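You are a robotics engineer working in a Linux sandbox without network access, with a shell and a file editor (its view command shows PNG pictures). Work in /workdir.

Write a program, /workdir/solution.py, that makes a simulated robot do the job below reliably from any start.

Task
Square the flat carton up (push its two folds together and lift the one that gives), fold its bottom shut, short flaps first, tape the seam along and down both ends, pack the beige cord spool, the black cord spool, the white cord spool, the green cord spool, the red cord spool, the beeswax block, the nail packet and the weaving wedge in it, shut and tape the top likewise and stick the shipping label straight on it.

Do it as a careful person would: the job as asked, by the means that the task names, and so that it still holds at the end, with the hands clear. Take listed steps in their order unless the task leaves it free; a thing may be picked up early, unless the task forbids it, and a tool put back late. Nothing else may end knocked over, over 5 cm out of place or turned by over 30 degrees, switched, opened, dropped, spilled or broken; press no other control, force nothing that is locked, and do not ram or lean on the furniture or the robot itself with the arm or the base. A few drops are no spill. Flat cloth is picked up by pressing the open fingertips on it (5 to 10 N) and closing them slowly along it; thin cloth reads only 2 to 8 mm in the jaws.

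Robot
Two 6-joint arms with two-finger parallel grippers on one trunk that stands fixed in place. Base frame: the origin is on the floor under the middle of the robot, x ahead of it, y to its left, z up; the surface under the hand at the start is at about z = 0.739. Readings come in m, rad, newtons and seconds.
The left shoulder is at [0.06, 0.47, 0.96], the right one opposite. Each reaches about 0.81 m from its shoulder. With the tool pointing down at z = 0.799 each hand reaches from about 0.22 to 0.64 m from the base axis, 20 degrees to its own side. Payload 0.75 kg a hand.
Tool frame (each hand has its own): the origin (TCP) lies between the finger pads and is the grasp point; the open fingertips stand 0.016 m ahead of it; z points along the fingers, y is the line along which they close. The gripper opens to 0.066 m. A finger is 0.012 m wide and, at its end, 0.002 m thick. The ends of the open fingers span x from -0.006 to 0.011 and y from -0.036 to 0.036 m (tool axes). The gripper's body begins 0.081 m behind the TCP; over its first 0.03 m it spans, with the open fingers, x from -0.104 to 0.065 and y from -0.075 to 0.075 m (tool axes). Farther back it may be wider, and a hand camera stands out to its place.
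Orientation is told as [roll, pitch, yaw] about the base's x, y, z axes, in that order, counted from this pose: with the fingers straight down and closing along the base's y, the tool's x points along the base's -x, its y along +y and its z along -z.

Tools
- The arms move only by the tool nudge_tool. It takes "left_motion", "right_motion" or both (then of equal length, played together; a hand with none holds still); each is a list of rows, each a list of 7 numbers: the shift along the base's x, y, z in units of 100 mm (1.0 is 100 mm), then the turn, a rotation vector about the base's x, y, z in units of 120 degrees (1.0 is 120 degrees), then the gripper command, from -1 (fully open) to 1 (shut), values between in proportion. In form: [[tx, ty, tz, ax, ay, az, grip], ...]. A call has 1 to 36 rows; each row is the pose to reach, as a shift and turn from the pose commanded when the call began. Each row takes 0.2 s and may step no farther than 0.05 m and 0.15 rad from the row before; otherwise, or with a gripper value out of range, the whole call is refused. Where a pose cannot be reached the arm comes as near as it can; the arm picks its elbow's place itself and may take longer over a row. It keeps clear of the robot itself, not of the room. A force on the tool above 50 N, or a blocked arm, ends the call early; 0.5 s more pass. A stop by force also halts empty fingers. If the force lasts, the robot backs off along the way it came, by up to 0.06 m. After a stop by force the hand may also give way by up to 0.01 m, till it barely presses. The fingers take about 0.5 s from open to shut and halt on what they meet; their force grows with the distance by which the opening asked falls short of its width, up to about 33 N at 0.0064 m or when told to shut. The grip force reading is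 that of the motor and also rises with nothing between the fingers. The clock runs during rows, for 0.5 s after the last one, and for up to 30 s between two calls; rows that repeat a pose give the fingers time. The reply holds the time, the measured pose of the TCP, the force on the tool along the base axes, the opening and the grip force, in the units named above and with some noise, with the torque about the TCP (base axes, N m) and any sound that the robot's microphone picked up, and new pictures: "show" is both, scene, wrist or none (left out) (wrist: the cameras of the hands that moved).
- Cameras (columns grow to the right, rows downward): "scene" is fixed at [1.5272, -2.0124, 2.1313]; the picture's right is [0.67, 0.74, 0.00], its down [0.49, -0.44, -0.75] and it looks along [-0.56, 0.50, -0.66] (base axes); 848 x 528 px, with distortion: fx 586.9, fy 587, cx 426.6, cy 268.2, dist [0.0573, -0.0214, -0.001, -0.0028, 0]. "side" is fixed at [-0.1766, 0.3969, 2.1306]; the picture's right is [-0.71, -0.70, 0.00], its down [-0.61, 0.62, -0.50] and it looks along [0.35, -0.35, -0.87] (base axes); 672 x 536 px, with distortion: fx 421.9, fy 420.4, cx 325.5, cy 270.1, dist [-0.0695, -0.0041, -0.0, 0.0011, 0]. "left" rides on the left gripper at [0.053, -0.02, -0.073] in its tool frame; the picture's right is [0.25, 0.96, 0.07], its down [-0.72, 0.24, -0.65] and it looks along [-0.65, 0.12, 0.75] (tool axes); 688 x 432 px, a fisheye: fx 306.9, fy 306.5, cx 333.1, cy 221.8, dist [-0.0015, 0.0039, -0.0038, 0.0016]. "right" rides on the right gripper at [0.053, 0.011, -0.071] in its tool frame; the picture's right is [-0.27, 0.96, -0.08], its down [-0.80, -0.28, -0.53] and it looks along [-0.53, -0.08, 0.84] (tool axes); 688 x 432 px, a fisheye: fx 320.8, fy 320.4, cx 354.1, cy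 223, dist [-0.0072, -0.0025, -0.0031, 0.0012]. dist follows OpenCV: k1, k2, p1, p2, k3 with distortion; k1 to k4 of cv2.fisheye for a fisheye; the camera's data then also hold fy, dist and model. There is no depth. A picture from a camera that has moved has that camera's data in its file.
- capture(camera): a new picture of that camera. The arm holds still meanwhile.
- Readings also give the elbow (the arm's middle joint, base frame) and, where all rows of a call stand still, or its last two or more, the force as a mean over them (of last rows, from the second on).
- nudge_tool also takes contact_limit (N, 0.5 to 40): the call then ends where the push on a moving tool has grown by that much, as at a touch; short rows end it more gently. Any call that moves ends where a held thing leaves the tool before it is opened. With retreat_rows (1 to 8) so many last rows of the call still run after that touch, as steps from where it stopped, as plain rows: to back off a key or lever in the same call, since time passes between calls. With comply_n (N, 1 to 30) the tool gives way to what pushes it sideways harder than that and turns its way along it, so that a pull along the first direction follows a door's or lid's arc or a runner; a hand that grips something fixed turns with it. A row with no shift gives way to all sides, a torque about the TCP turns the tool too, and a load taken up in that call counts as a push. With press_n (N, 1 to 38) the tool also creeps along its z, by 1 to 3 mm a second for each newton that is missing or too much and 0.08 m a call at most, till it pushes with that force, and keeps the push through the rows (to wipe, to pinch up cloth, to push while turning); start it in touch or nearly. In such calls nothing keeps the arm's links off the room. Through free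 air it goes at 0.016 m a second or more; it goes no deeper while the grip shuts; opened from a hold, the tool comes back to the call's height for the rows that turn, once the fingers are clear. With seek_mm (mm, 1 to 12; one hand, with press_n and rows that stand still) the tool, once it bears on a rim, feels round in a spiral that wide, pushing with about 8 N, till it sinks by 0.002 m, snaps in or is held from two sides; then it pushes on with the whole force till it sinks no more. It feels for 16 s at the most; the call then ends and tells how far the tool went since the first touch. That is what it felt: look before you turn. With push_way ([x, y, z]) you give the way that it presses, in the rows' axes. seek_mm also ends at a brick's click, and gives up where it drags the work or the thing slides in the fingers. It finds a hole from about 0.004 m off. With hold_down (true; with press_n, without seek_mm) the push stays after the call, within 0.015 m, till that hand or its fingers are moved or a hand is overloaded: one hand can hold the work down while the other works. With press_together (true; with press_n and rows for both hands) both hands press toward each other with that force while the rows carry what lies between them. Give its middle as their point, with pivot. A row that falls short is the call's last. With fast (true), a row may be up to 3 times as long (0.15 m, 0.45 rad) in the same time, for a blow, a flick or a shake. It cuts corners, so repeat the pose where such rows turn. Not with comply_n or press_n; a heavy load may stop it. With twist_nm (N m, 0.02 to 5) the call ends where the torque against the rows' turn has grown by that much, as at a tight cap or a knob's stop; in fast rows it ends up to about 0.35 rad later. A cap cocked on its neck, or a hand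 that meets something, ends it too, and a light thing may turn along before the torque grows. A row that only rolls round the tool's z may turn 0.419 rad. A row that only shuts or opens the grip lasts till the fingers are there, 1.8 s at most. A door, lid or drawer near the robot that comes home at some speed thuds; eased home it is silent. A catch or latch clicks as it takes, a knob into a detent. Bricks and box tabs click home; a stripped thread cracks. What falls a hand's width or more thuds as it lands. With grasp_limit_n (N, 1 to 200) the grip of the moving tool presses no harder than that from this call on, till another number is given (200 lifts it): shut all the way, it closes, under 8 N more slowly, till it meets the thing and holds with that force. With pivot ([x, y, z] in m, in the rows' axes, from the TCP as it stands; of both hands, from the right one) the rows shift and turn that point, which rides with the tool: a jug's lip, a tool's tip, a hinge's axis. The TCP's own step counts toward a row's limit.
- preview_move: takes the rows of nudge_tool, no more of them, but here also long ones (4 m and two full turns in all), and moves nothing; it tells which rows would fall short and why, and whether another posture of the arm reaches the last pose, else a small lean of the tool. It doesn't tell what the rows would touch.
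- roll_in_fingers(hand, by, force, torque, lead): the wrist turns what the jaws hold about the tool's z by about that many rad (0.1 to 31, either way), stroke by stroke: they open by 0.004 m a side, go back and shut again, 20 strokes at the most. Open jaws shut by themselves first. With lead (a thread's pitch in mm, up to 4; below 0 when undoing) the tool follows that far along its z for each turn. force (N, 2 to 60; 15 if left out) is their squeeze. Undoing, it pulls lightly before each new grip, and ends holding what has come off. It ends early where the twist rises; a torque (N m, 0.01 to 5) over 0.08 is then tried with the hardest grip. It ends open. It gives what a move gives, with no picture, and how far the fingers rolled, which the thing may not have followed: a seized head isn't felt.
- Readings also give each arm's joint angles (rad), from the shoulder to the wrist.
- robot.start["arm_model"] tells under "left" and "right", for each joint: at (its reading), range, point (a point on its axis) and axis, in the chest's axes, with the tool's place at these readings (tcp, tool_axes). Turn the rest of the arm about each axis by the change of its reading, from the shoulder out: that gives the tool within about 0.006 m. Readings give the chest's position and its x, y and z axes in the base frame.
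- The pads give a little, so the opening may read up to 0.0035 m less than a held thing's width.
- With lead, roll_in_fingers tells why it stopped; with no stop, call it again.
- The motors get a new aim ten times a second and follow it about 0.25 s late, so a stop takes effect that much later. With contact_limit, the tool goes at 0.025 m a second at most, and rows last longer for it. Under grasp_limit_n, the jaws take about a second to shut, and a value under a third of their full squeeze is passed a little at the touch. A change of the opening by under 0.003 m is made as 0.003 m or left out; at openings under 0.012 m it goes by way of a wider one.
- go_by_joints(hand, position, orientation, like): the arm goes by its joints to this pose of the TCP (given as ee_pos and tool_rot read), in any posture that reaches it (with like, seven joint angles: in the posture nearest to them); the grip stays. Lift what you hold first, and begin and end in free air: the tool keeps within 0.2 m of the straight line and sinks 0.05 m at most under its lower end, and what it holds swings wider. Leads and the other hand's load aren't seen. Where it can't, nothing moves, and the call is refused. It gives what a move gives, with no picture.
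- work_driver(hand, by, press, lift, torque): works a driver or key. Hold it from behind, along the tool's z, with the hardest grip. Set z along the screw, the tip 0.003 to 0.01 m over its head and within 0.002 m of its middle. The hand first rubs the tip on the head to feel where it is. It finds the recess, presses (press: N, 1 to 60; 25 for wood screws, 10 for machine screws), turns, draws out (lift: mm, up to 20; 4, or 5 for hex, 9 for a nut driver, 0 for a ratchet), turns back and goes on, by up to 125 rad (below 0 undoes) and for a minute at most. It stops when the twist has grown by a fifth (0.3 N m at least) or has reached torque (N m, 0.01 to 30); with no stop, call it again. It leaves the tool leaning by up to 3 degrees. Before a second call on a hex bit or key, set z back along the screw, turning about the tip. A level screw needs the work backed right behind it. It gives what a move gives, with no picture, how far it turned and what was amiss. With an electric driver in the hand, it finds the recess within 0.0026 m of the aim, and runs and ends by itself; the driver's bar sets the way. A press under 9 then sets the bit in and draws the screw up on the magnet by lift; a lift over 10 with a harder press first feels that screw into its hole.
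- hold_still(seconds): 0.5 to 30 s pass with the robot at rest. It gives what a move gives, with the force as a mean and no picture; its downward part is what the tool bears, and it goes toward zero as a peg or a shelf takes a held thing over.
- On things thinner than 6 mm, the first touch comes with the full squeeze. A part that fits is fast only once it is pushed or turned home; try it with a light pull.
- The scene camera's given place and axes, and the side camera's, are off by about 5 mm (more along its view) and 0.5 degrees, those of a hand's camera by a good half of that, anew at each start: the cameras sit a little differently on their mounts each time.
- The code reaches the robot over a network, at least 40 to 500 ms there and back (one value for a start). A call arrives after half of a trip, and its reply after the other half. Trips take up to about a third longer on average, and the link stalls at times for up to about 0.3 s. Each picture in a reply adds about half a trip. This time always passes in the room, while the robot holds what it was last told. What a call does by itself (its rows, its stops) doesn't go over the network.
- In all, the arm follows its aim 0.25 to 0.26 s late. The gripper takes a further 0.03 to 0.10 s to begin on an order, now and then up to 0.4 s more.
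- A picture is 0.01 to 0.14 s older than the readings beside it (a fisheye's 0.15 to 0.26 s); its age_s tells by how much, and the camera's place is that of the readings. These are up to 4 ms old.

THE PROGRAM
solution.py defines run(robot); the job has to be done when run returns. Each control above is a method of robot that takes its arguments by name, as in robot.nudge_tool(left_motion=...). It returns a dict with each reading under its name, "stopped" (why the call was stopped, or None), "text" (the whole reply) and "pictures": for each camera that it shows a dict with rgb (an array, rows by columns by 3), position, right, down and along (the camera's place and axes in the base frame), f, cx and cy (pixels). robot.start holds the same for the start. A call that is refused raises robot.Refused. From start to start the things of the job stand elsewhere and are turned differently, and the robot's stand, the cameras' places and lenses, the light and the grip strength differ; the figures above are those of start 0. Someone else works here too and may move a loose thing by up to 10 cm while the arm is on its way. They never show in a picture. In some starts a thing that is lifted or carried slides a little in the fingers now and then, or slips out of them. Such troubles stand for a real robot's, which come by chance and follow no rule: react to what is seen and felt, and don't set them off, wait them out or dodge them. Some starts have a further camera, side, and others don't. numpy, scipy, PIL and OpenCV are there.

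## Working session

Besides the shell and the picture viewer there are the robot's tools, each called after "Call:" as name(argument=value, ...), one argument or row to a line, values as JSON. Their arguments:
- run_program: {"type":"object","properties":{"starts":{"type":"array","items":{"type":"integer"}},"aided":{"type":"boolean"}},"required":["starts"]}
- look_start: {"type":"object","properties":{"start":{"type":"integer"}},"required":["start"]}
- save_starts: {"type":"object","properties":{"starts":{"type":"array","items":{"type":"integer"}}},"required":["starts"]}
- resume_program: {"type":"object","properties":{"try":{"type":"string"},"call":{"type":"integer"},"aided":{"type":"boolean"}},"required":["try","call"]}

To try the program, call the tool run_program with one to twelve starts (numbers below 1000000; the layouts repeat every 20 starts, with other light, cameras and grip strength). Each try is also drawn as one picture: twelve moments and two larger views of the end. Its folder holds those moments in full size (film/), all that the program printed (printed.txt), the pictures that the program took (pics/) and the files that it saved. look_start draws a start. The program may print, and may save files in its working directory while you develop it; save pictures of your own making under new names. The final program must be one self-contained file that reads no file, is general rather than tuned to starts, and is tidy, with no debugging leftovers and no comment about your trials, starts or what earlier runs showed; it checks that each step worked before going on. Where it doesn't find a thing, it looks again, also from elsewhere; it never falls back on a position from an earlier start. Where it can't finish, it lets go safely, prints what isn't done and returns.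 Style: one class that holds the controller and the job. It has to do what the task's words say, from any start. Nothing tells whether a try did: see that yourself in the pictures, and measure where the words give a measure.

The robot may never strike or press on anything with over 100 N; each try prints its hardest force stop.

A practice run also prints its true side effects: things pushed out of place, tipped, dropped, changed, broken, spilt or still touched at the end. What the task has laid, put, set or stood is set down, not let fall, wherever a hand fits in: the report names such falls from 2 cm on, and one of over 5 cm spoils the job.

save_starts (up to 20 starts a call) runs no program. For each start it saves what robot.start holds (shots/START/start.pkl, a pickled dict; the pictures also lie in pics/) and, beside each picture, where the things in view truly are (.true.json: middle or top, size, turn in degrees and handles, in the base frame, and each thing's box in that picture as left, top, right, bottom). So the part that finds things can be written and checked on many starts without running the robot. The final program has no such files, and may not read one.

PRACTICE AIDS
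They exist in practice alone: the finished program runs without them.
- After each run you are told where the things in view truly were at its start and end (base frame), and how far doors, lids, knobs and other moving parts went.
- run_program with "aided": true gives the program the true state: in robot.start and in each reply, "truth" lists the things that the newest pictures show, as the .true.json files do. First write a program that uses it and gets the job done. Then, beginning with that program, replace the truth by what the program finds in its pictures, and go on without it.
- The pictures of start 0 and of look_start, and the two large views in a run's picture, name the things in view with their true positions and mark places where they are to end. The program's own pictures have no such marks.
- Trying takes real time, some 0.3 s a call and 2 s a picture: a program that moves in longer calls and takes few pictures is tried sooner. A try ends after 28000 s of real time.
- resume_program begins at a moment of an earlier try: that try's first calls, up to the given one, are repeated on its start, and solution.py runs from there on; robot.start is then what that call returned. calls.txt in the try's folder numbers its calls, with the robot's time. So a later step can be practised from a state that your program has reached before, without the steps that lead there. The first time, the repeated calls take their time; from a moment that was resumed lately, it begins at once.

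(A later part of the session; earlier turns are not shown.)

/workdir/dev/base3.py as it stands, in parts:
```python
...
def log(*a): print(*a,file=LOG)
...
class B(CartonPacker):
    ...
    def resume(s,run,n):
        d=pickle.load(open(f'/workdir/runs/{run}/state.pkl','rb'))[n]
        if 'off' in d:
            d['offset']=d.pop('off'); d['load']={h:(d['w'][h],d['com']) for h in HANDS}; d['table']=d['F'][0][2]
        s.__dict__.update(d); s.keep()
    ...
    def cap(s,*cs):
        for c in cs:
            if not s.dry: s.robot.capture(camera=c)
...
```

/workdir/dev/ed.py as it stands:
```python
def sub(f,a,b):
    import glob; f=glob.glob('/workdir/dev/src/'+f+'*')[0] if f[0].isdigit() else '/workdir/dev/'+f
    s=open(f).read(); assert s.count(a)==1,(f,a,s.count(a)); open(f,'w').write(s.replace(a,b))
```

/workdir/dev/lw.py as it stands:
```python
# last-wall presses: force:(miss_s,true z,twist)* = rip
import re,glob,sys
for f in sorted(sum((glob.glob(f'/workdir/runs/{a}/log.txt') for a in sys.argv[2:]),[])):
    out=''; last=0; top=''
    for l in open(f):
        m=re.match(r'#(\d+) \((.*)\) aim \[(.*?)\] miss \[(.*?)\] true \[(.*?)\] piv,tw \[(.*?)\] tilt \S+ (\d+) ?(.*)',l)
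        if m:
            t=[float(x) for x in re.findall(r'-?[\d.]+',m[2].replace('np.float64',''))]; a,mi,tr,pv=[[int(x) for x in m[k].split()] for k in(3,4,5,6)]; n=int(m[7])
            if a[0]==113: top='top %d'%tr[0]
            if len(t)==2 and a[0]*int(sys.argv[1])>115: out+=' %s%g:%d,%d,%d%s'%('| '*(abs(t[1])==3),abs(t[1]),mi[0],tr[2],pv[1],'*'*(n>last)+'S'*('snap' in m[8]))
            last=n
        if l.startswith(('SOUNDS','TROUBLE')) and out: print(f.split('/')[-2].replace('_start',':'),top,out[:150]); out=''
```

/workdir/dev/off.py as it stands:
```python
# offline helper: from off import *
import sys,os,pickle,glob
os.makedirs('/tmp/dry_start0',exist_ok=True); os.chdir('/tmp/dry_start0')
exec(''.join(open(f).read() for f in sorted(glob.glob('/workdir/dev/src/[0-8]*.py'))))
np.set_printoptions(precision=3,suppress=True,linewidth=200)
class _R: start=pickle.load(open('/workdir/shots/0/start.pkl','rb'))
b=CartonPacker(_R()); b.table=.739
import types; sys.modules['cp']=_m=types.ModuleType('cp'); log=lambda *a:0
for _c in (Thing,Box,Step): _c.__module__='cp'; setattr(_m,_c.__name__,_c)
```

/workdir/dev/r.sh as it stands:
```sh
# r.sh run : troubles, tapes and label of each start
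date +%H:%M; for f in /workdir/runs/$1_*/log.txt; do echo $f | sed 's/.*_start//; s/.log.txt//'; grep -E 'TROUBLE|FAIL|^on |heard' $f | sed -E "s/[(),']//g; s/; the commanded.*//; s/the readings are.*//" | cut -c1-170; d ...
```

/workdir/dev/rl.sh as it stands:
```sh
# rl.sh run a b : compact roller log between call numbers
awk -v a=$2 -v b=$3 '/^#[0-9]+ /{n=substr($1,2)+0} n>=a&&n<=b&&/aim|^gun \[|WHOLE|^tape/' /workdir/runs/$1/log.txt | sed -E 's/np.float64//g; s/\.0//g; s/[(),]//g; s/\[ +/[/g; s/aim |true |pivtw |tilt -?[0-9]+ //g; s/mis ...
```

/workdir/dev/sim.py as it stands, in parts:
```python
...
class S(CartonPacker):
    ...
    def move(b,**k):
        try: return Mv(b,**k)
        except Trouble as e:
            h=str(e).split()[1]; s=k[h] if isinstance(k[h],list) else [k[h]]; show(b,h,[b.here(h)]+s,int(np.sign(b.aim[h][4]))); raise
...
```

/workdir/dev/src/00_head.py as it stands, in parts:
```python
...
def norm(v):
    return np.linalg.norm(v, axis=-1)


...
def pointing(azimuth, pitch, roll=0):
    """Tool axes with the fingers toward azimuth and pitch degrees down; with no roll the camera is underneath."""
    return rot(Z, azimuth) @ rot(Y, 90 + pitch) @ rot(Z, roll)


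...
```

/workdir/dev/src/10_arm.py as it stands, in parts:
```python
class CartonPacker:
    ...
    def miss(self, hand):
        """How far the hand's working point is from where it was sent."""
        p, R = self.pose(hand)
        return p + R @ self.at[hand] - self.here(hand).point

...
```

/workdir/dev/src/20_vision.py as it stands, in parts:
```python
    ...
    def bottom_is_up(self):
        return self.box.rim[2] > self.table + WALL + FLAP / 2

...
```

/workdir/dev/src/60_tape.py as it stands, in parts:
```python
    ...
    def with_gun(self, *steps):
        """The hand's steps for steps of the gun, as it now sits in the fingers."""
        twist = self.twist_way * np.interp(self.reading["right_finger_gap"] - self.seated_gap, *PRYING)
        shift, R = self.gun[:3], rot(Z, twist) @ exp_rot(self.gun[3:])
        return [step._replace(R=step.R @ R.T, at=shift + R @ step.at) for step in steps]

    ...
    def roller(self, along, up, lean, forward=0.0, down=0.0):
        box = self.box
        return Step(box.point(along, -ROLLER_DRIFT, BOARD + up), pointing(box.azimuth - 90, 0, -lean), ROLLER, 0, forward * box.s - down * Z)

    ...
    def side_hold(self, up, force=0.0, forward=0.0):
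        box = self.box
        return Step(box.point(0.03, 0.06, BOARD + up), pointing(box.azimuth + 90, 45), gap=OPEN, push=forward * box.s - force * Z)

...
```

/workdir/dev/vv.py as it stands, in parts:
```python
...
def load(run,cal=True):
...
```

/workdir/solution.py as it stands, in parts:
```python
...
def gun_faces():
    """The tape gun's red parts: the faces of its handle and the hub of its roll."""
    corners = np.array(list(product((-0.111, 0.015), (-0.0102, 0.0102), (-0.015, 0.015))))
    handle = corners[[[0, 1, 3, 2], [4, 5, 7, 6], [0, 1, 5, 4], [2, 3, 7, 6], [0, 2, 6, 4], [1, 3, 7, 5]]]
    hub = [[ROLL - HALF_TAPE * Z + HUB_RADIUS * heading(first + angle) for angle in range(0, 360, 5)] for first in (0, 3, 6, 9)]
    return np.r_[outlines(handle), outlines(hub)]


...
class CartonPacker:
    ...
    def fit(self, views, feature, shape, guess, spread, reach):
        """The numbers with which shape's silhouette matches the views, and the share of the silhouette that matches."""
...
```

```bash
cd /workdir && sh dev/r.sh 092; for f in runs/092_*/log.txt; do grep -E '^sight|aim' $f | awk '/^sight/{printf "\n%s %s: ",$0,""; next} {match($0,/true \[[^]]*\]/); split(substr($0,RSTART+6,RLENGTH-7),a," "); printf "%s ",a[2]}'; done; echo; cat dev/ck.py; python3 dev/ck.py '092*'
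```

```text
09:00
100
TROUBLE #246 [tape 1196 tape_seam 1173 lay_tape 1144] Troublethe tape does not stick to the wall
on [ 0.007 -0.014 -0.002 -0.363] 0.9056603773584906
49
on [ 0.001 -0.004 -0.002 -0.07 ] 0.9056603773584906
50
on [ 0.004 -0.011 -0.002 -0.076] 0.8584905660377359
67
on [ 0.006 -0.008 -0.002  0.767] 0.8962264150943396
100:True 100:True 49:True 49:True 50:True 50:True 67:True 67:True 
-6 
sight [2. 2. 1.] 0.69 : -1 0 -2 -1 -1 1 -1 0 5 -2 -4 -1 1 1 0 3 2 2 3 3 5 3 6 6 7 6 -27 -2 
sight [2. 2. 1.] 0.68 : 0 5 3 4 5 4 5 2 2 0 0 1 3 2 2 3 3 1 3 4 1 2 2 1 1 -5 -10 
sight [ 4.  4. -1.] 0.65 : -1 -2 -4 -1 -1 -2 1 -2 -4 -5 -3 -13 -6 -2 -6 -4 -4 -4 -4 -6 -3 -4 -3 -17 -2 
sight [-1.  2. -1.] 0.78 : 2 0 1 1 1 2 3 1 1 0 -3 1 -1 -3 -1 0 2 1 1 1 0 2 1 -9 -5 
sight [-0.  2. -1.] 0.72 : -1 -3 -4 -3 -5 -4 -4 -6 -6 -4 -3 -7 -5 -7 -5 -6 -7 -6 -7 -7 -7 -7 -7 -9 -3 
sight [2. 2. 0.] 0.66 : -4 -2 -4 -4 -3 -2 -2 -2 -3 -5 -6 -6 -1 -6 -4 -2 -3 -4 -5 -7 -7 -6 -7 -6 -9 -6 -3 
sight [ 3.  3. -0.] 0.7 : -3 -4 -4 -2 -3 -3 -3 -3 -5 -5 -6 -9 -5 -10 -10 -10 -6 -5 -6 -7 -7 -8 -8 -7 -8 -14 7 
sight [-1.  0.  0.] 0.81 : 3 4 2 2 2 4 4 2 1 -1 -3 -1 0 0 -2 0 0 0 0 1 0 -1 0 -1 -2 3 -2 
sight [-0.  1.  0.] 0.9 : -3 -2 -3 -4 -3 -4 -3 -5 -3 -4 -3 -4 -5 -3 -3 -4 -3 -3 -2 -3 -5 -4 
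# ck.py 'glob' : per unaided try: bottom tape (top view, 2 walls), open carton, top tape 2 walls, label
import sys; sys.path.insert(0,'/workdir/dev')
import glob,json,cv2,numpy as np,pickle,importlib.util
sp=importlib.util.spec_from_file_location('f','/workdir/dev/final_v2.py'); F=importlib.util.module_from_spec(sp); sp.loader.exec_module(F)
class R: start=pickle.load(open('/workdir/shots/0/start.pkl','rb'))
b=F.CartonPacker(R()); N=150
def at(j,h,q):
    p,Rm=b.chain(h,np.array(q,float))[:2]; return np.linalg.norm(p+Rm@[.053,0,-.072]-j['position'])<.06 and np.dot(Rm@[-.58,0,.81],j['along'])>.9
def crop(f,j,pt,half):
    e=np.array(j['position']); d=np.array(pt)-e; z=F.unit(d); x=F.unit(np.cross(z,[0,0,1.]) if abs(z[2])<.75 else np.cross(z,[1.,0,0])); y=np.cross(z,x)
    g=np.linspace(-half,half,N); rays=d+g[None,:,None]*x+g[:,None,None]*y
    px=F.through_lens(j,rays@np.array([j['right'],j['down'],j['along']]).T).astype(np.float32)
    im=cv2.remap(cv2.imread(f),px,None,cv2.INTER_LINEAR); return np.clip(im*(115/max(im.mean(),30)),0,255).astype(np.uint8)
rows=[]
for d in sorted(glob.glob('/workdir/runs/'+sys.argv[1])):
    P=[(int(f.split('/')[-1].split('_')[0]),f.split('_')[-1][:-5],f[:-4]+'png',json.load(open(f))) for f in glob.glob(d+'/pics/*[tt].json')]; P.sort(key=lambda p:p[0])
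    W=[i for i,p in enumerate(P[:-1]) if i>30 and p[1]=='left' and at(p[3],'left',F.WALL_LOOK) and P[i+1][1]=='right']
    low=[i for i,p in enumerate(P) if i>30 and p[1]=='left' and p[3]['position'][2]<.93 and p[3]['position'][1]>.14 and i not in W]
    T=[]; blank=np.zeros((N,N,3),np.uint8)
    def add(i,pt,half): T.append(crop(P[i][2],P[i][3],pt,half) if i is not None and i<len(P) else blank)
    bot=[i for i in W if not low or i<low[0]]; top=[i for i in W if low and i>low[-1]]
    i=bot[-1] if bot else None
    add(i and i-2,[.388,-.015,.93],.16); add(i,[.35,.1,.9],.11); add(i and i+1,[.426,-.13,.9],.11)
    add(low[-1]+1 if low else None,[.365,.055,.8],.15); add(low[-1]+3 if low else None,[.365,.055,.8],.15)
    i=top[-1] if top else None
    add(i,[.35,.1,.81],.11); add(i and i+1,[.426,-.13,.81],.11); add(len(P)-1,[.388,-.015,.845],.16)
    r=np.hstack(T); cv2.putText(r,d.split('start')[-1],(2,16),0,.55,(0,255,255),2); rows.append(r)
cv2.imwrite('/tmp/m.png',np.vstack(rows))
```

View /tmp/m.png

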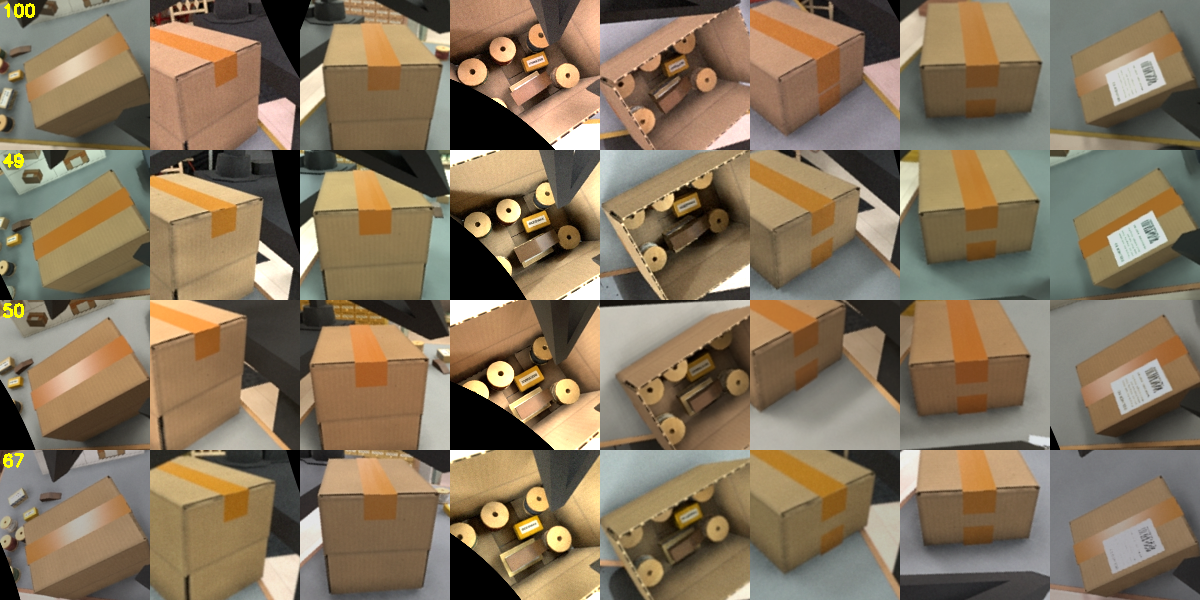

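```bash
cd /workdir && sed -n 1144p solution.py; sh dev/rl.sh 092_start100 228 247; echo; sh dev/rl.sh 092_start100 318 345; python3 dev/lw.py 1 '092_start100' | head -30
```

```text
            wall = self.stick_to_wall(wall, tail, 62)
#228 14 2 10 [-50 -4 4] [0 -2 0] [-59 -4 10] [1 -2] 5 
#230 16 2 10 [30 -4 4] [2 0 -1] [23 -1 10] [1 -2] 7 
#231 20 1 10 [122 -4 4] [-6 1 -1] [106 1 10] [1 -1] 9 
#232 64 0 4 [104 -4 4] [2 0 -4] [103 1 10] [1 -2] 9 
#233 71 [146 -4 -12] [3 1 1] [148 0 -1] [2 -2] 9 
#235 71 -3 [136 -4 -12] [0 2 -7] [137 3 -12] [1 -1] 9 
#236 71 -5 [136 -4 -12] [-3 3 -7] [136 2 -13] [2 0] 9 
#237 71 -6 [136 -4 -12] [-4 3 -7] [136 2 -13] [1 -1] 10 
WHOLE True
#239 62 -3 [136 -4 -35] [-3 2 -8] [136 3 -35] [1 -1] 10 
#240 62 -5 [133 -4 -35] [-1 1 -7] [137 3 -37] [1 0] 10 
#241 62 -6 [133 -4 -35] [-9 2 -8] [136 5 -36] [1 0] 10 
#242 62 -6.8 [133 -4 -35] [-9 2 -8] [137 3 -37] [2 0] 10 
#243 62 -7.6 [133 -4 -35] [-16 4 -7] [137 6 -36] [2 0] 10 
#244 62 -8.5 [133 -4 -35] [-17 3 -8] [137 6 -36] [2 0] 10 
#245 62 -10 [133 -4 -35] [-27 5 -7] [138 7 -37] [1 0] 10 
#246 62 -11 [133 -4 -35] [-28 4 -7] [138 6 -37] [2 0] 10 
gun [-3. -1. 4.] [1. 1. 1.] 0.57

#322 [-166 -4 40] [1 1 1] [-171 -2 40] [1 -2] 10 snap
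#325 -40 [-156 -4 -30] [-1 -1 1] [-165 0 -31] [1 -1] 0 
#327 -40 3 [-136 -4 -29] [5 3 -8] [-139 5 -39] [1 -1] 0 
#328 -40 5 [-131 -4 -29] [0 1 -9] [-138 3 -41] [1 -1] 0 
#329 -40 6 [-131 -4 -29] [0 1 -9] [-137 4 -41] [1 -2] 1 
#331 -40 3 [-131 -4 -2] [1 1 -9] [-138 5 -15] [1 -2] 1 
#332 -40 5 [-130 -4 -2] [0 2 -9] [-137 4 -14] [1 -2] 1 
#333 -40 6 [-130 -4 -2] [0 1 -9] [-138 5 -15] [0 -2] 2 
#334 -40 [-144 -4 -2] [-4 0 1] [-156 2 -5] [1 -2] 2 
#335 14 [-98 -4 28] [2 0 -3] [-101 2 31] [0 -2] 2 
#336 14 0 7 [-98 -4 12] [2 -2 -8] [-100 0 10] [0 -1] 3 
#337 14 2 10 [-50 -4 4] [0 -2 -1] [-55 0 10] [0 -2] 5 
#339 16 2 10 [30 -4 4] [5 -3 -1] [28 1 10] [1 -2] 7 
#340 20 1 10 [122 -4 4] [-6 1 -1] [109 3 11] [1 -2] 9 
#341 64 0 4 [104 -4 4] [2 -2 -4] [107 2 10] [1 -2] 9 
#342 71 [146 -4 -12] [3 -1 2] [152 2 -2] [1 -1] 9 
#344 71 -3 [136 -4 -12] [-4 -1 -8] [136 3 -10] [1 -1] 9 
#345 71 -5 [132 -4 -12] [-1 -1 -9] [137 3 -14] [1 0] 9 
092:100   | 3:0,-12,-1 5:-3,-13,0 6:-4,-13,-1* | 3:-3,-35,-1 5:-1,-37,0 6:-9,-36,0 6.8:-9,-37,0 7.6:-16,-36,0 8.5:-17,-36,0 10:-27,-37,0 11:-28,-37,0
092:100   | 3:-4,-10,-1 5:-1,-14,0 6:-2,-14,0* | 3:-1,-36,0 5:-1,-36,0 6:-2,-37,0* 5:-2,-38,0 5:-2,-37,1 5:0,-37,1S
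092:100   | 3:-5,-20,0 5:-2,-22,0* | 3:-2,-42,0 5:-1,-43,0 6:-1,-42,0* 5:-3,-45,1 5:-2,-44,0 5:-2,-45,1S
```

```bash
cd /workdir && cat > /tmp/sl.py <<'E'
import sys; sys.path.insert(0,'/workdir/dev')
from off import *
S=pickle.load(open('/workdir/runs/%s/state.pkl'%sys.argv[1],'rb'))
I=lambda v:(np.array(v)*1000).round().astype(int)
for n in range(int(sys.argv[2]),int(sys.argv[3])):
    b.__dict__.update(S[n]); i=b.T.get('inside'); M=np.array([b.box.s,b.box.n,Z])
    if i: print(n,'box',I(M@(np.array(i['top'])-b.box.rim))[:2],round((i['yaw']-b.box.azimuth+90)%180-90),'L',I(M@b.miss('left')),(M@b.push['left']).round(1),'R',I(M@b.miss('right')),(M@b.push['right']).round(1)[0],b.sounds.count('rip'))
E
python3 /tmp/sl.py 092_start100 229 247; python3 /tmp/sl.py 092_start100 344 353
```

```text
229 box [-2  2] 1 L [0 1 3] [  0.   0. -16.] R [ 5 -1  0] 2.0 5
230 box [-1  1] 1 L [0 1 3] [  0.   0. -16.] R [ 2  0 -1] 2.0 5
231 box [-1  1] 1 L [0 1 3] [  0.   0. -16.] R [-6  1 -1] 1.0 7
232 box [-1  1] 1 L [0 1 3] [  0.   0. -16.] R [ 2  0 -4] 0.0 9
233 box [-1  1] 1 L [0 1 3] [  0.   0. -16.] R [3 1 1] 0.0 9
234 box [-1  1] 1 L [0 1 3] [  0.   0. -16.] R [3 1 1] 0.0 9
235 box [-2  1] 1 L [0 1 3] [  0.   0. -16.] R [ 0  2 -7] -3.0 9
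236 box [-3  2] 1 L [-2 -1  2] [  2.5  -0.  -16. ] R [-3  3 -7] -5.0 9
237 box [-3  2] 1 L [-2 -1  2] [  3.  -0. -16.] R [-4  3 -7] -6.0 9
238 box [-4  2] 1 L [-2 -1  2] [  3.  -0. -16.] R [ 0  1 -7] 0.0 10
239 box [-4  2] 1 L [-2 -1  2] [  3.  -0. -16.] R [-3  2 -8] -3.0 10
240 box [-5  1] 2 L [-2 -1  2] [  2.5  -0.  -16. ] R [-1  1 -7] -5.0 10
241 box [-12   4] 3 L [ 0 -3  3] [  3.  -0. -16.] R [-9  2 -8] -6.0 10
242 box [-12   4] 3 L [ 0 -3  3] [  3.4  -0.  -16. ] R [-9  2 -8] -6.8 10
243 box [-21   7] 4 L [ 0 -4  3] [  3.8  -0.  -16. ] R [-16   4  -7] -7.6 10
244 box [-21   7] 4 L [ 0 -4  3] [  4.2  -0.  -16. ] R [-17   3  -8] -8.5 10
245 box [-32  10] 5 L [ 0 -4  3] [  5.  -0. -16.] R [-27   5  -7] -10.0 10
246 box [-32  10] 5 L [ 0 -4  3] [  5.5  -0.  -16. ] R [-28   4  -7] -11.0 10
344 box [-4 -3] 1 L [1 1 2] [  0.   0. -16.] R [-4 -1 -8] -3.0 9
345 box [-5 -2] 1 L [1 1 2] [  2.5  -0.  -16. ] R [-1 -1 -9] -5.0 9
346 box [-5 -2] 1 L [1 1 2] [  3.  -0. -16.] R [-2 -1 -8] -6.0 9
347 box [-5 -2] 1 L [1 1 2] [  3.  -0. -16.] R [-1  1 -6] 0.0 10
348 box [-5 -2] 1 L [1 1 2] [  3.  -0. -16.] R [-1  0 -8] -3.0 10
349 box [-5 -2] 1 L [1 1 2] [  2.5  -0.  -16. ] R [-1  0 -9] -5.0 10
350 box [-5 -2] 1 L [1 1 2] [  3.  -0. -16.] R [-2  0 -9] -6.0 10
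351 box [-5 -2] 1 L [1 1 2] [  3.  -0. -16.] R [-2  0 -8] -5.0 0
352 box [-5 -2] 1 L [1 1 2] [  3.  -0. -16.] R [-2  0 -7] -5.0 0
```

```bash
cd /workdir && cat dev/mk3.sh; cat > dev/h1.py <<'E'
def exp(b):
    if b.dry: return
    b.resume('092_start100',238); I=lambda v:(np.array(v)*1000).round().astype(int); M=np.array([b.box.s,b.box.n,Z]); wall=.133
    def hold(up,f,fw,pitch): return b.side_hold(up,f,fw)._replace(R=pointing(b.box.azimuth+90,pitch))
    b.cap('left')
    for down,pitch,share in CASES:
        if pitch!=45: b.move(left=[hold(0,4,0,45),hold(0,4,0,pitch)])
        b.move(left=hold(0,down,0,pitch))
        for force in (3,5,6,6.8,7.6,8.5,10,11):
            b.move(right=b.with_gun(b.roller(wall,-.035,62,-force)),left=hold(0,down,force*share,pitch),speed=.03,hold=2); i=b.T.get('inside')
            log(down,pitch,force,'box',I(M@(np.array(i['top'])-b.box.rim))[:2],round((i['yaw']-b.box.azimuth+90)%180-90),'L',I(M@b.miss('left')),(M@b.reading['left_wrist_force']).round(),'R',I(M@b.miss('right')),(M@b.reading['right_wrist_force']).round(),b.sounds.count('rip'))
    b.dbg()
CASES=[(24,45,.5)]
E
sh dev/mk3.sh h1 0 | tail -1
```

```text
cd /workdir; cat dev/src/[0-8]*.py dev/base3.py dev/$1.py > solution.py; python3 dev/dry3.py $2
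```

Call:
resume_program(
  try="092_start100",
  call=238,
  aided=true,
)

```text
start 100: the program ran to its end; ended at 605 s after 10 calls; force stops 0; side effects: mo carton back bottom is still touched; mo gun is still touched; picture: runs/093_start100/film.png
truly, at the start (base frame, m): flat carton middle [0.435, 0.1, 0.741], turned -93.0 degrees; beige cord spool middle [0.423, 0.411, 0.761], turned -72.0 degrees; flat carton inside top [0.39, 0.102, 0.828], turned -93.0 degrees; black cord spool middle [0.318, 0.325, 0.761], turned -52.0 degrees; white cord spool middle [0.34, 0.416, 0.761], turned 34.0 degrees; green cord spool middle [0.618, 0.433, 0.761], turned 58.0 degrees; red cord spool middle [0.554, 0.403, 0.761], turned 98.0 degrees; beeswax block middle [0.501, 0.32, 0.751], turned -81.0 degrees; nail packet middle [0.411, 0.338, 0.755], turned -13.0 degrees; weaving wedge middle [0.619, 0.325, 0.749], turned -83.0 degrees; shipping label middle [0.565, -0.292, 0.814], turned -93.0 degrees; flat carton back bottom flap middle [0.332, -0.065, 0.751], turned to 0.0 degrees (shut 90.0, open 0.0); flat carton back wall middle [0.426, -0.07, 0.751], turned to 178.0 degrees (shut 90.0, open 0.0); flat carton front bottom flap middle [0.341, 0.105, 0.741], turned to 0.0 degrees (shut 90.0, open 0.0); flat carton left bottom flap middle [0.347, 0.14, 0.748], turned to 0.0 degrees (shut 90.0, open 0.0); flat carton left wall middle [0.436, 0.135, 0.748], turned to 2.0 degrees (shut 90.0, open 0.0)
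truly, at the end (base frame, m): flat carton middle [0.367, -0.084, 0.876], turned -31.0 degrees; beige cord spool middle [0.423, 0.411, 0.761], turned -72.0 degrees; flat carton inside top [0.412, -0.01, 0.92], turned -31.0 degrees; black cord spool middle [0.318, 0.325, 0.761], turned -52.0 degrees; white cord spool middle [0.34, 0.416, 0.761], turned 34.0 degrees; green cord spool middle [0.618, 0.433, 0.761], turned 58.0 degrees; red cord spool middle [0.554, 0.403, 0.761], turned 98.0 degrees; beeswax block middle [0.501, 0.32, 0.751], turned -81.0 degrees; nail packet middle [0.411, 0.338, 0.755], turned -13.0 degrees; weaving wedge middle [0.619, 0.325, 0.749], turned -83.0 degrees; shipping label middle [0.565, -0.292, 0.814], turned -93.0 degrees; flat carton back bottom flap middle [0.435, 0.028, 0.926], turned to 90.3 degrees (shut 90.0, open 0.0); red tape gun middle [0.225, 0.124, 1.004], turned -37.0 degrees; flat carton left bottom flap middle [0.345, 0.031, 0.922], turned to 90.0 degrees (shut 90.0, open 0.0); flat carton back wall middle [0.457, 0.065, 0.876], turned to 90.3 degrees (shut 90.0, open 0.0); flat carton front bottom flap middle [0.39, -0.047, 0.926], turned to 90.2 degrees (shut 90.0, open 0.0)
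truly, parts that move: flat carton back bottom flap turns from 90 (shut) to 0 (open) degrees: 0 at the start, 0 to 90.3 on the way, 90.3 at the end; flat carton back wall turns from 90 (shut) to 0 (open) degrees: 178 at the start, 45 to 178 on the way, 90.3 at the end; flat carton front bottom flap turns from 90 (shut) to 0 (open) degrees: 0 at the start, 0 to 90.3 on the way, 90.2 at the end; flat carton left bottom flap turns from 90 (shut) to 0 (open) degrees: 0 at the start, 0 to 100.2 on the way, 90 at the end; flat carton left wall turns from 90 (shut) to 0 (open) degrees: 2 at the start, 2 to 135 on the way, 89.7 at the end; flat carton back top flap turns from 90 (shut) to 0 (open) degrees: 0 at the start, 0 to 0.4 on the way, 0.4 at the end; flat carton front top flap turns from 90 (shut) to 0 (open) degrees: 0 at the start, 0 to 1 on the way, 1 at the end; flat carton left top flap turns from 90 (shut) to 0 (open) degrees: 0 at the start, 0 to 0 on the way, 0 at the end
```

```bash
cd /workdir; cat runs/093_start100/log.txt | tr -s ' '; grep -n "side_hold\|seam_hold" dev/src/60_tape.py | cut -c1-60 | head -3
```

```text
24 45 3 box [-4 2] 1 L [-1 -1 2] [-5. -0. 40.] R [ 0 1 -7] [ 6. 5. -8.] 10
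24 45 5 box [-4 2] 1 L [-1 -3 2] [-1. 0. 37.] R [ 0 2 -9] [ 7. 5. -8.] 10
24 45 6 box [-4 2] 1 L [-1 -3 2] [-3. -0. 37.] R [-1 2 -9] [ 9. 3. -6.] 11
24 45 6.8 box [-4 2] 1 L [-1 -3 2] [-6. 0. 37.] R [-1 2 -9] [ 8. 5. -7.] 11
24 45 7.6 box [-4 2] 1 L [-1 -3 2] [-6. 1. 37.] R [ -1 1 -10] [ 7. 3. -8.] 11
24 45 8.5 box [-4 2] 1 L [-1 -3 2] [-9. 0. 38.] R [-6 3 -9] [ 9. 5. -6.] 12
24 45 10 box [-23 7] 4 L [-1 -3 2] [-5. 0. 36.] R [-20 5 -9] [ 8. 6. -7.] 12
24 45 11 box [-23 7] 4 L [-1 -3 2] [-4. 0. 36.] R [-20 4 -10] [ 9. 7. -7.] 12
#248 L1525 l [-2 -3 2] r [ 19 -8 -10] None [0.412, -0.01, 0.92] -31.0 
END 248
92:    def seam_hold(self, up, force=0.0):
95:    def side_hold(self, up, force=0.0, forward=0.0):
116:            self.roll((wall, up, lean, -force * end), le
```

```bash
cd /workdir && cat > /tmp/lf.py <<'E'
import sys; sys.path.insert(0,'/workdir/dev')
from off import *
for f in sorted(glob.glob('/workdir/runs/0[89]*/state.pkl')):
    if f.split('/')[3]<'087': continue
    S=pickle.load(open(f,'rb')); out={}
    for n,s in S.items():
        if s['push']['left'][2]==-16 and s['push']['left'][0]!=0:
            b.__dict__.update(s); i=b.T.get('inside'); k=b.bottom_is_up()
            out.setdefault(k,[]).append((norm(s['reading']['left_wrist_force']),(np.array(i['top'])-b.box.rim)@b.box.s*1000 if i else np.nan,-b.push['right']@b.box.s))
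    print(f.split('/')[3],*['%s F%.0f-%.0f slide %.0f push%.1f|'%('TB'[int(k)],np.min(v,0)[0],np.max(v,0)[0],np.nanmax(np.array(v)[:,1])-np.nanmin(np.array(v)[:,1]),np.max(v,0)[2]) for k,v in out.items()])
E
python3 /tmp/lf.py 2>/dev/null
```

```text
087_start42 B F26-27 slide 1 push5.0| T F30-35 slide 5 push11.0|
087_start45 B F25-28 slide 1 push7.5| T F26-29 slide 1 push6.5|
087_start46 B F26-30 slide 1 push8.5| T F26-31 slide 0 push11.0|
087_start47 B F28-32 slide 0 push7.5|
088_start46 B F25-32 slide 1 push10.0| T F27-30 slide 0 push6.8|
088_start47 B F27-30 slide 0 push6.0| T F29-30 slide 0 push6.0|
088_start48 B F30-31 slide 0 push6.0|
088_start51 B F31-33 slide 0 push6.0| T F31-35 slide 0 push6.0|
089_start44 B F25-30 slide 0 push6.0| T F28-31 slide 0 push6.0|
089_start48 B F30-32 slide 1 push6.0| T F29-32 slide 0 push6.0|
089_start52 B F25-27 slide 0 push7.6| T F29-31 slide 0 push7.6|
089_start67 B F28-30 slide 0 push6.0| T F28-30 slide 0 push6.0|
091_start100 B F27-29 slide 0 push6.0| T F25-27 slide 0 push11.0|
091_start66 B F28-31 slide 0 push6.0| T F25-27 slide 0 push6.0|
092_start100 B F25-31 slide 29 push11.0| T F27-29 slide 1 push6.0|
092_start49 B F29-31 slide 1 push6.0| T F28-31 slide 0 push6.0|
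092_start50 B F27-29 slide 1 push6.0| T F26-28 slide 2 push6.0|
092_start67 B F26-28 slide 0 push6.0| T F30-32 slide 0 push5.0|
093_start100 B F31-31 slide 0 push0.0|
```

```bash
cd /workdir && python3 - <<'E'
import sys; sys.path.insert(0,'/workdir/dev')
from ed import sub
sub('60','self.side_hold(0, 16, force / 2)','self.side_hold(0, 22, force / 2)')
sub('00','-16, 0.004','-16, 0.0025')
E
sh dev/mk3.sh f19 0 | tail -1; python3 dev/final.py; cp solution.py dev/final_v3.py; grep -n '#' solution.py | grep -v -- '-----' | cut -c1-150 | head -30; grep -n "match = " solution.py | cut -c1-110
```

```text
unused [] [] lines 1423 longest 150 semicolons 0
19:# The arms: link lengths, the upper arm's crank, and the joints' stiffness, sag, friction lag and longest stride.
33:# Joint angles, the same for either arm, from which the hand's camera looks at the things.
47:# The carton: half its inner length and width, its board, and its flaps.
51:# Where the carton is worked on: the lying tube's right edge; then the standing carton's middle and the direction of its seam.
56:# The tape gun, from the point where it is held: x toward the roller, y the way it is drawn, z along the roller.
62:# A handle that twists in the jaws pries them apart: by how much, for how many degrees.
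65:# Where the goods go: along and across the seam, the good that bears this one, and the hand's lean between the flaps.
71:# How the goods are taken: the jaws' opening, the pads' height over the table, and the squeeze.
75:# A way point: the tool's point `at` comes to `point`, and pushes there with the force `push`.
80:# How things look from above: size and colour, those of a patch in the middle, and the colour around (log ratios to the table's).
93:# The cords' colours, as log ratios to the wood of their spools.
1297:        except Trouble:  # a good that settles in the fingers as it lands ends the move
626:        found, match = self.fit(views, warmth, shape, np.r_[0.44, 0.1, 0.739, 0, np.zeros(24)], spread, 80
671:        self.flat, match = self.calibrate(views["left"][0] + views["right"][0])
690:        found, match = max((self.fit(views, warmth, self.standing_carton, guess + 2 * flaps, spread, reach
749:            found, match = self.fit(views, warmth, lambda x: self.lying_carton(*x), [*self.flat, opening],
1039:        self.gun, match = max((self.fit(views, redness, partial(self.held_gun, gun_faces()),
1047:        self.gun, match = self.fit([self.view("left")], warmth, partial(self.held_gun, tape_faces()), sel
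1058:        place, match = self.fit(views, redness, self.lying_gun, guess, [0.02, 0.02, 10], 20)
1066:        seen, match = self.fit([self.view("right", fingers=())], redness, self.lying_gun, place, [0.01, 0
1320:        place, match = self.fit(views, whiteness, self.flat_label, guess, [0.01, 0.01, 0.003, 10], 15)
1343:        found, match = self.fit(views, whiteness, self.flat_label, guess, [0.02, 0.02, 0.003, 10], 25)
```

```bash
cd /workdir && python3 - <<'E'
import sys; sys.path.insert(0,'/workdir/dev')
from ed import sub
sub('60','''self.gun, match = max((self.fit(views, redness, partial(self.held_gun, gun_faces()),
                                        [0.005, 0, slide, 0, pivot, 0], [0.02, 0.003, 0.02, 0.08, 0.15, 0.05], 70)
                               for slide''','''self.gun, _ = max((self.fit(views, redness, partial(self.held_gun, gun_faces()),
                                    [0.005, 0, slide, 0, pivot, 0], [0.02, 0.003, 0.02, 0.08, 0.15, 0.05], 70)
                           for slide''')
sub('60',"np.degrees(self.gun[3:]).round(), round(match, 2)); self.troll()","np.degrees(self.gun[3:]).round()); self.troll()")
E
sh dev/mk3.sh f19 0 | tail -2; python3 dev/final.py; cp solution.py dev/final_v3.py
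```

```text
dry END 0

unused [] [] lines 1423 longest 150 semicolons 0
```

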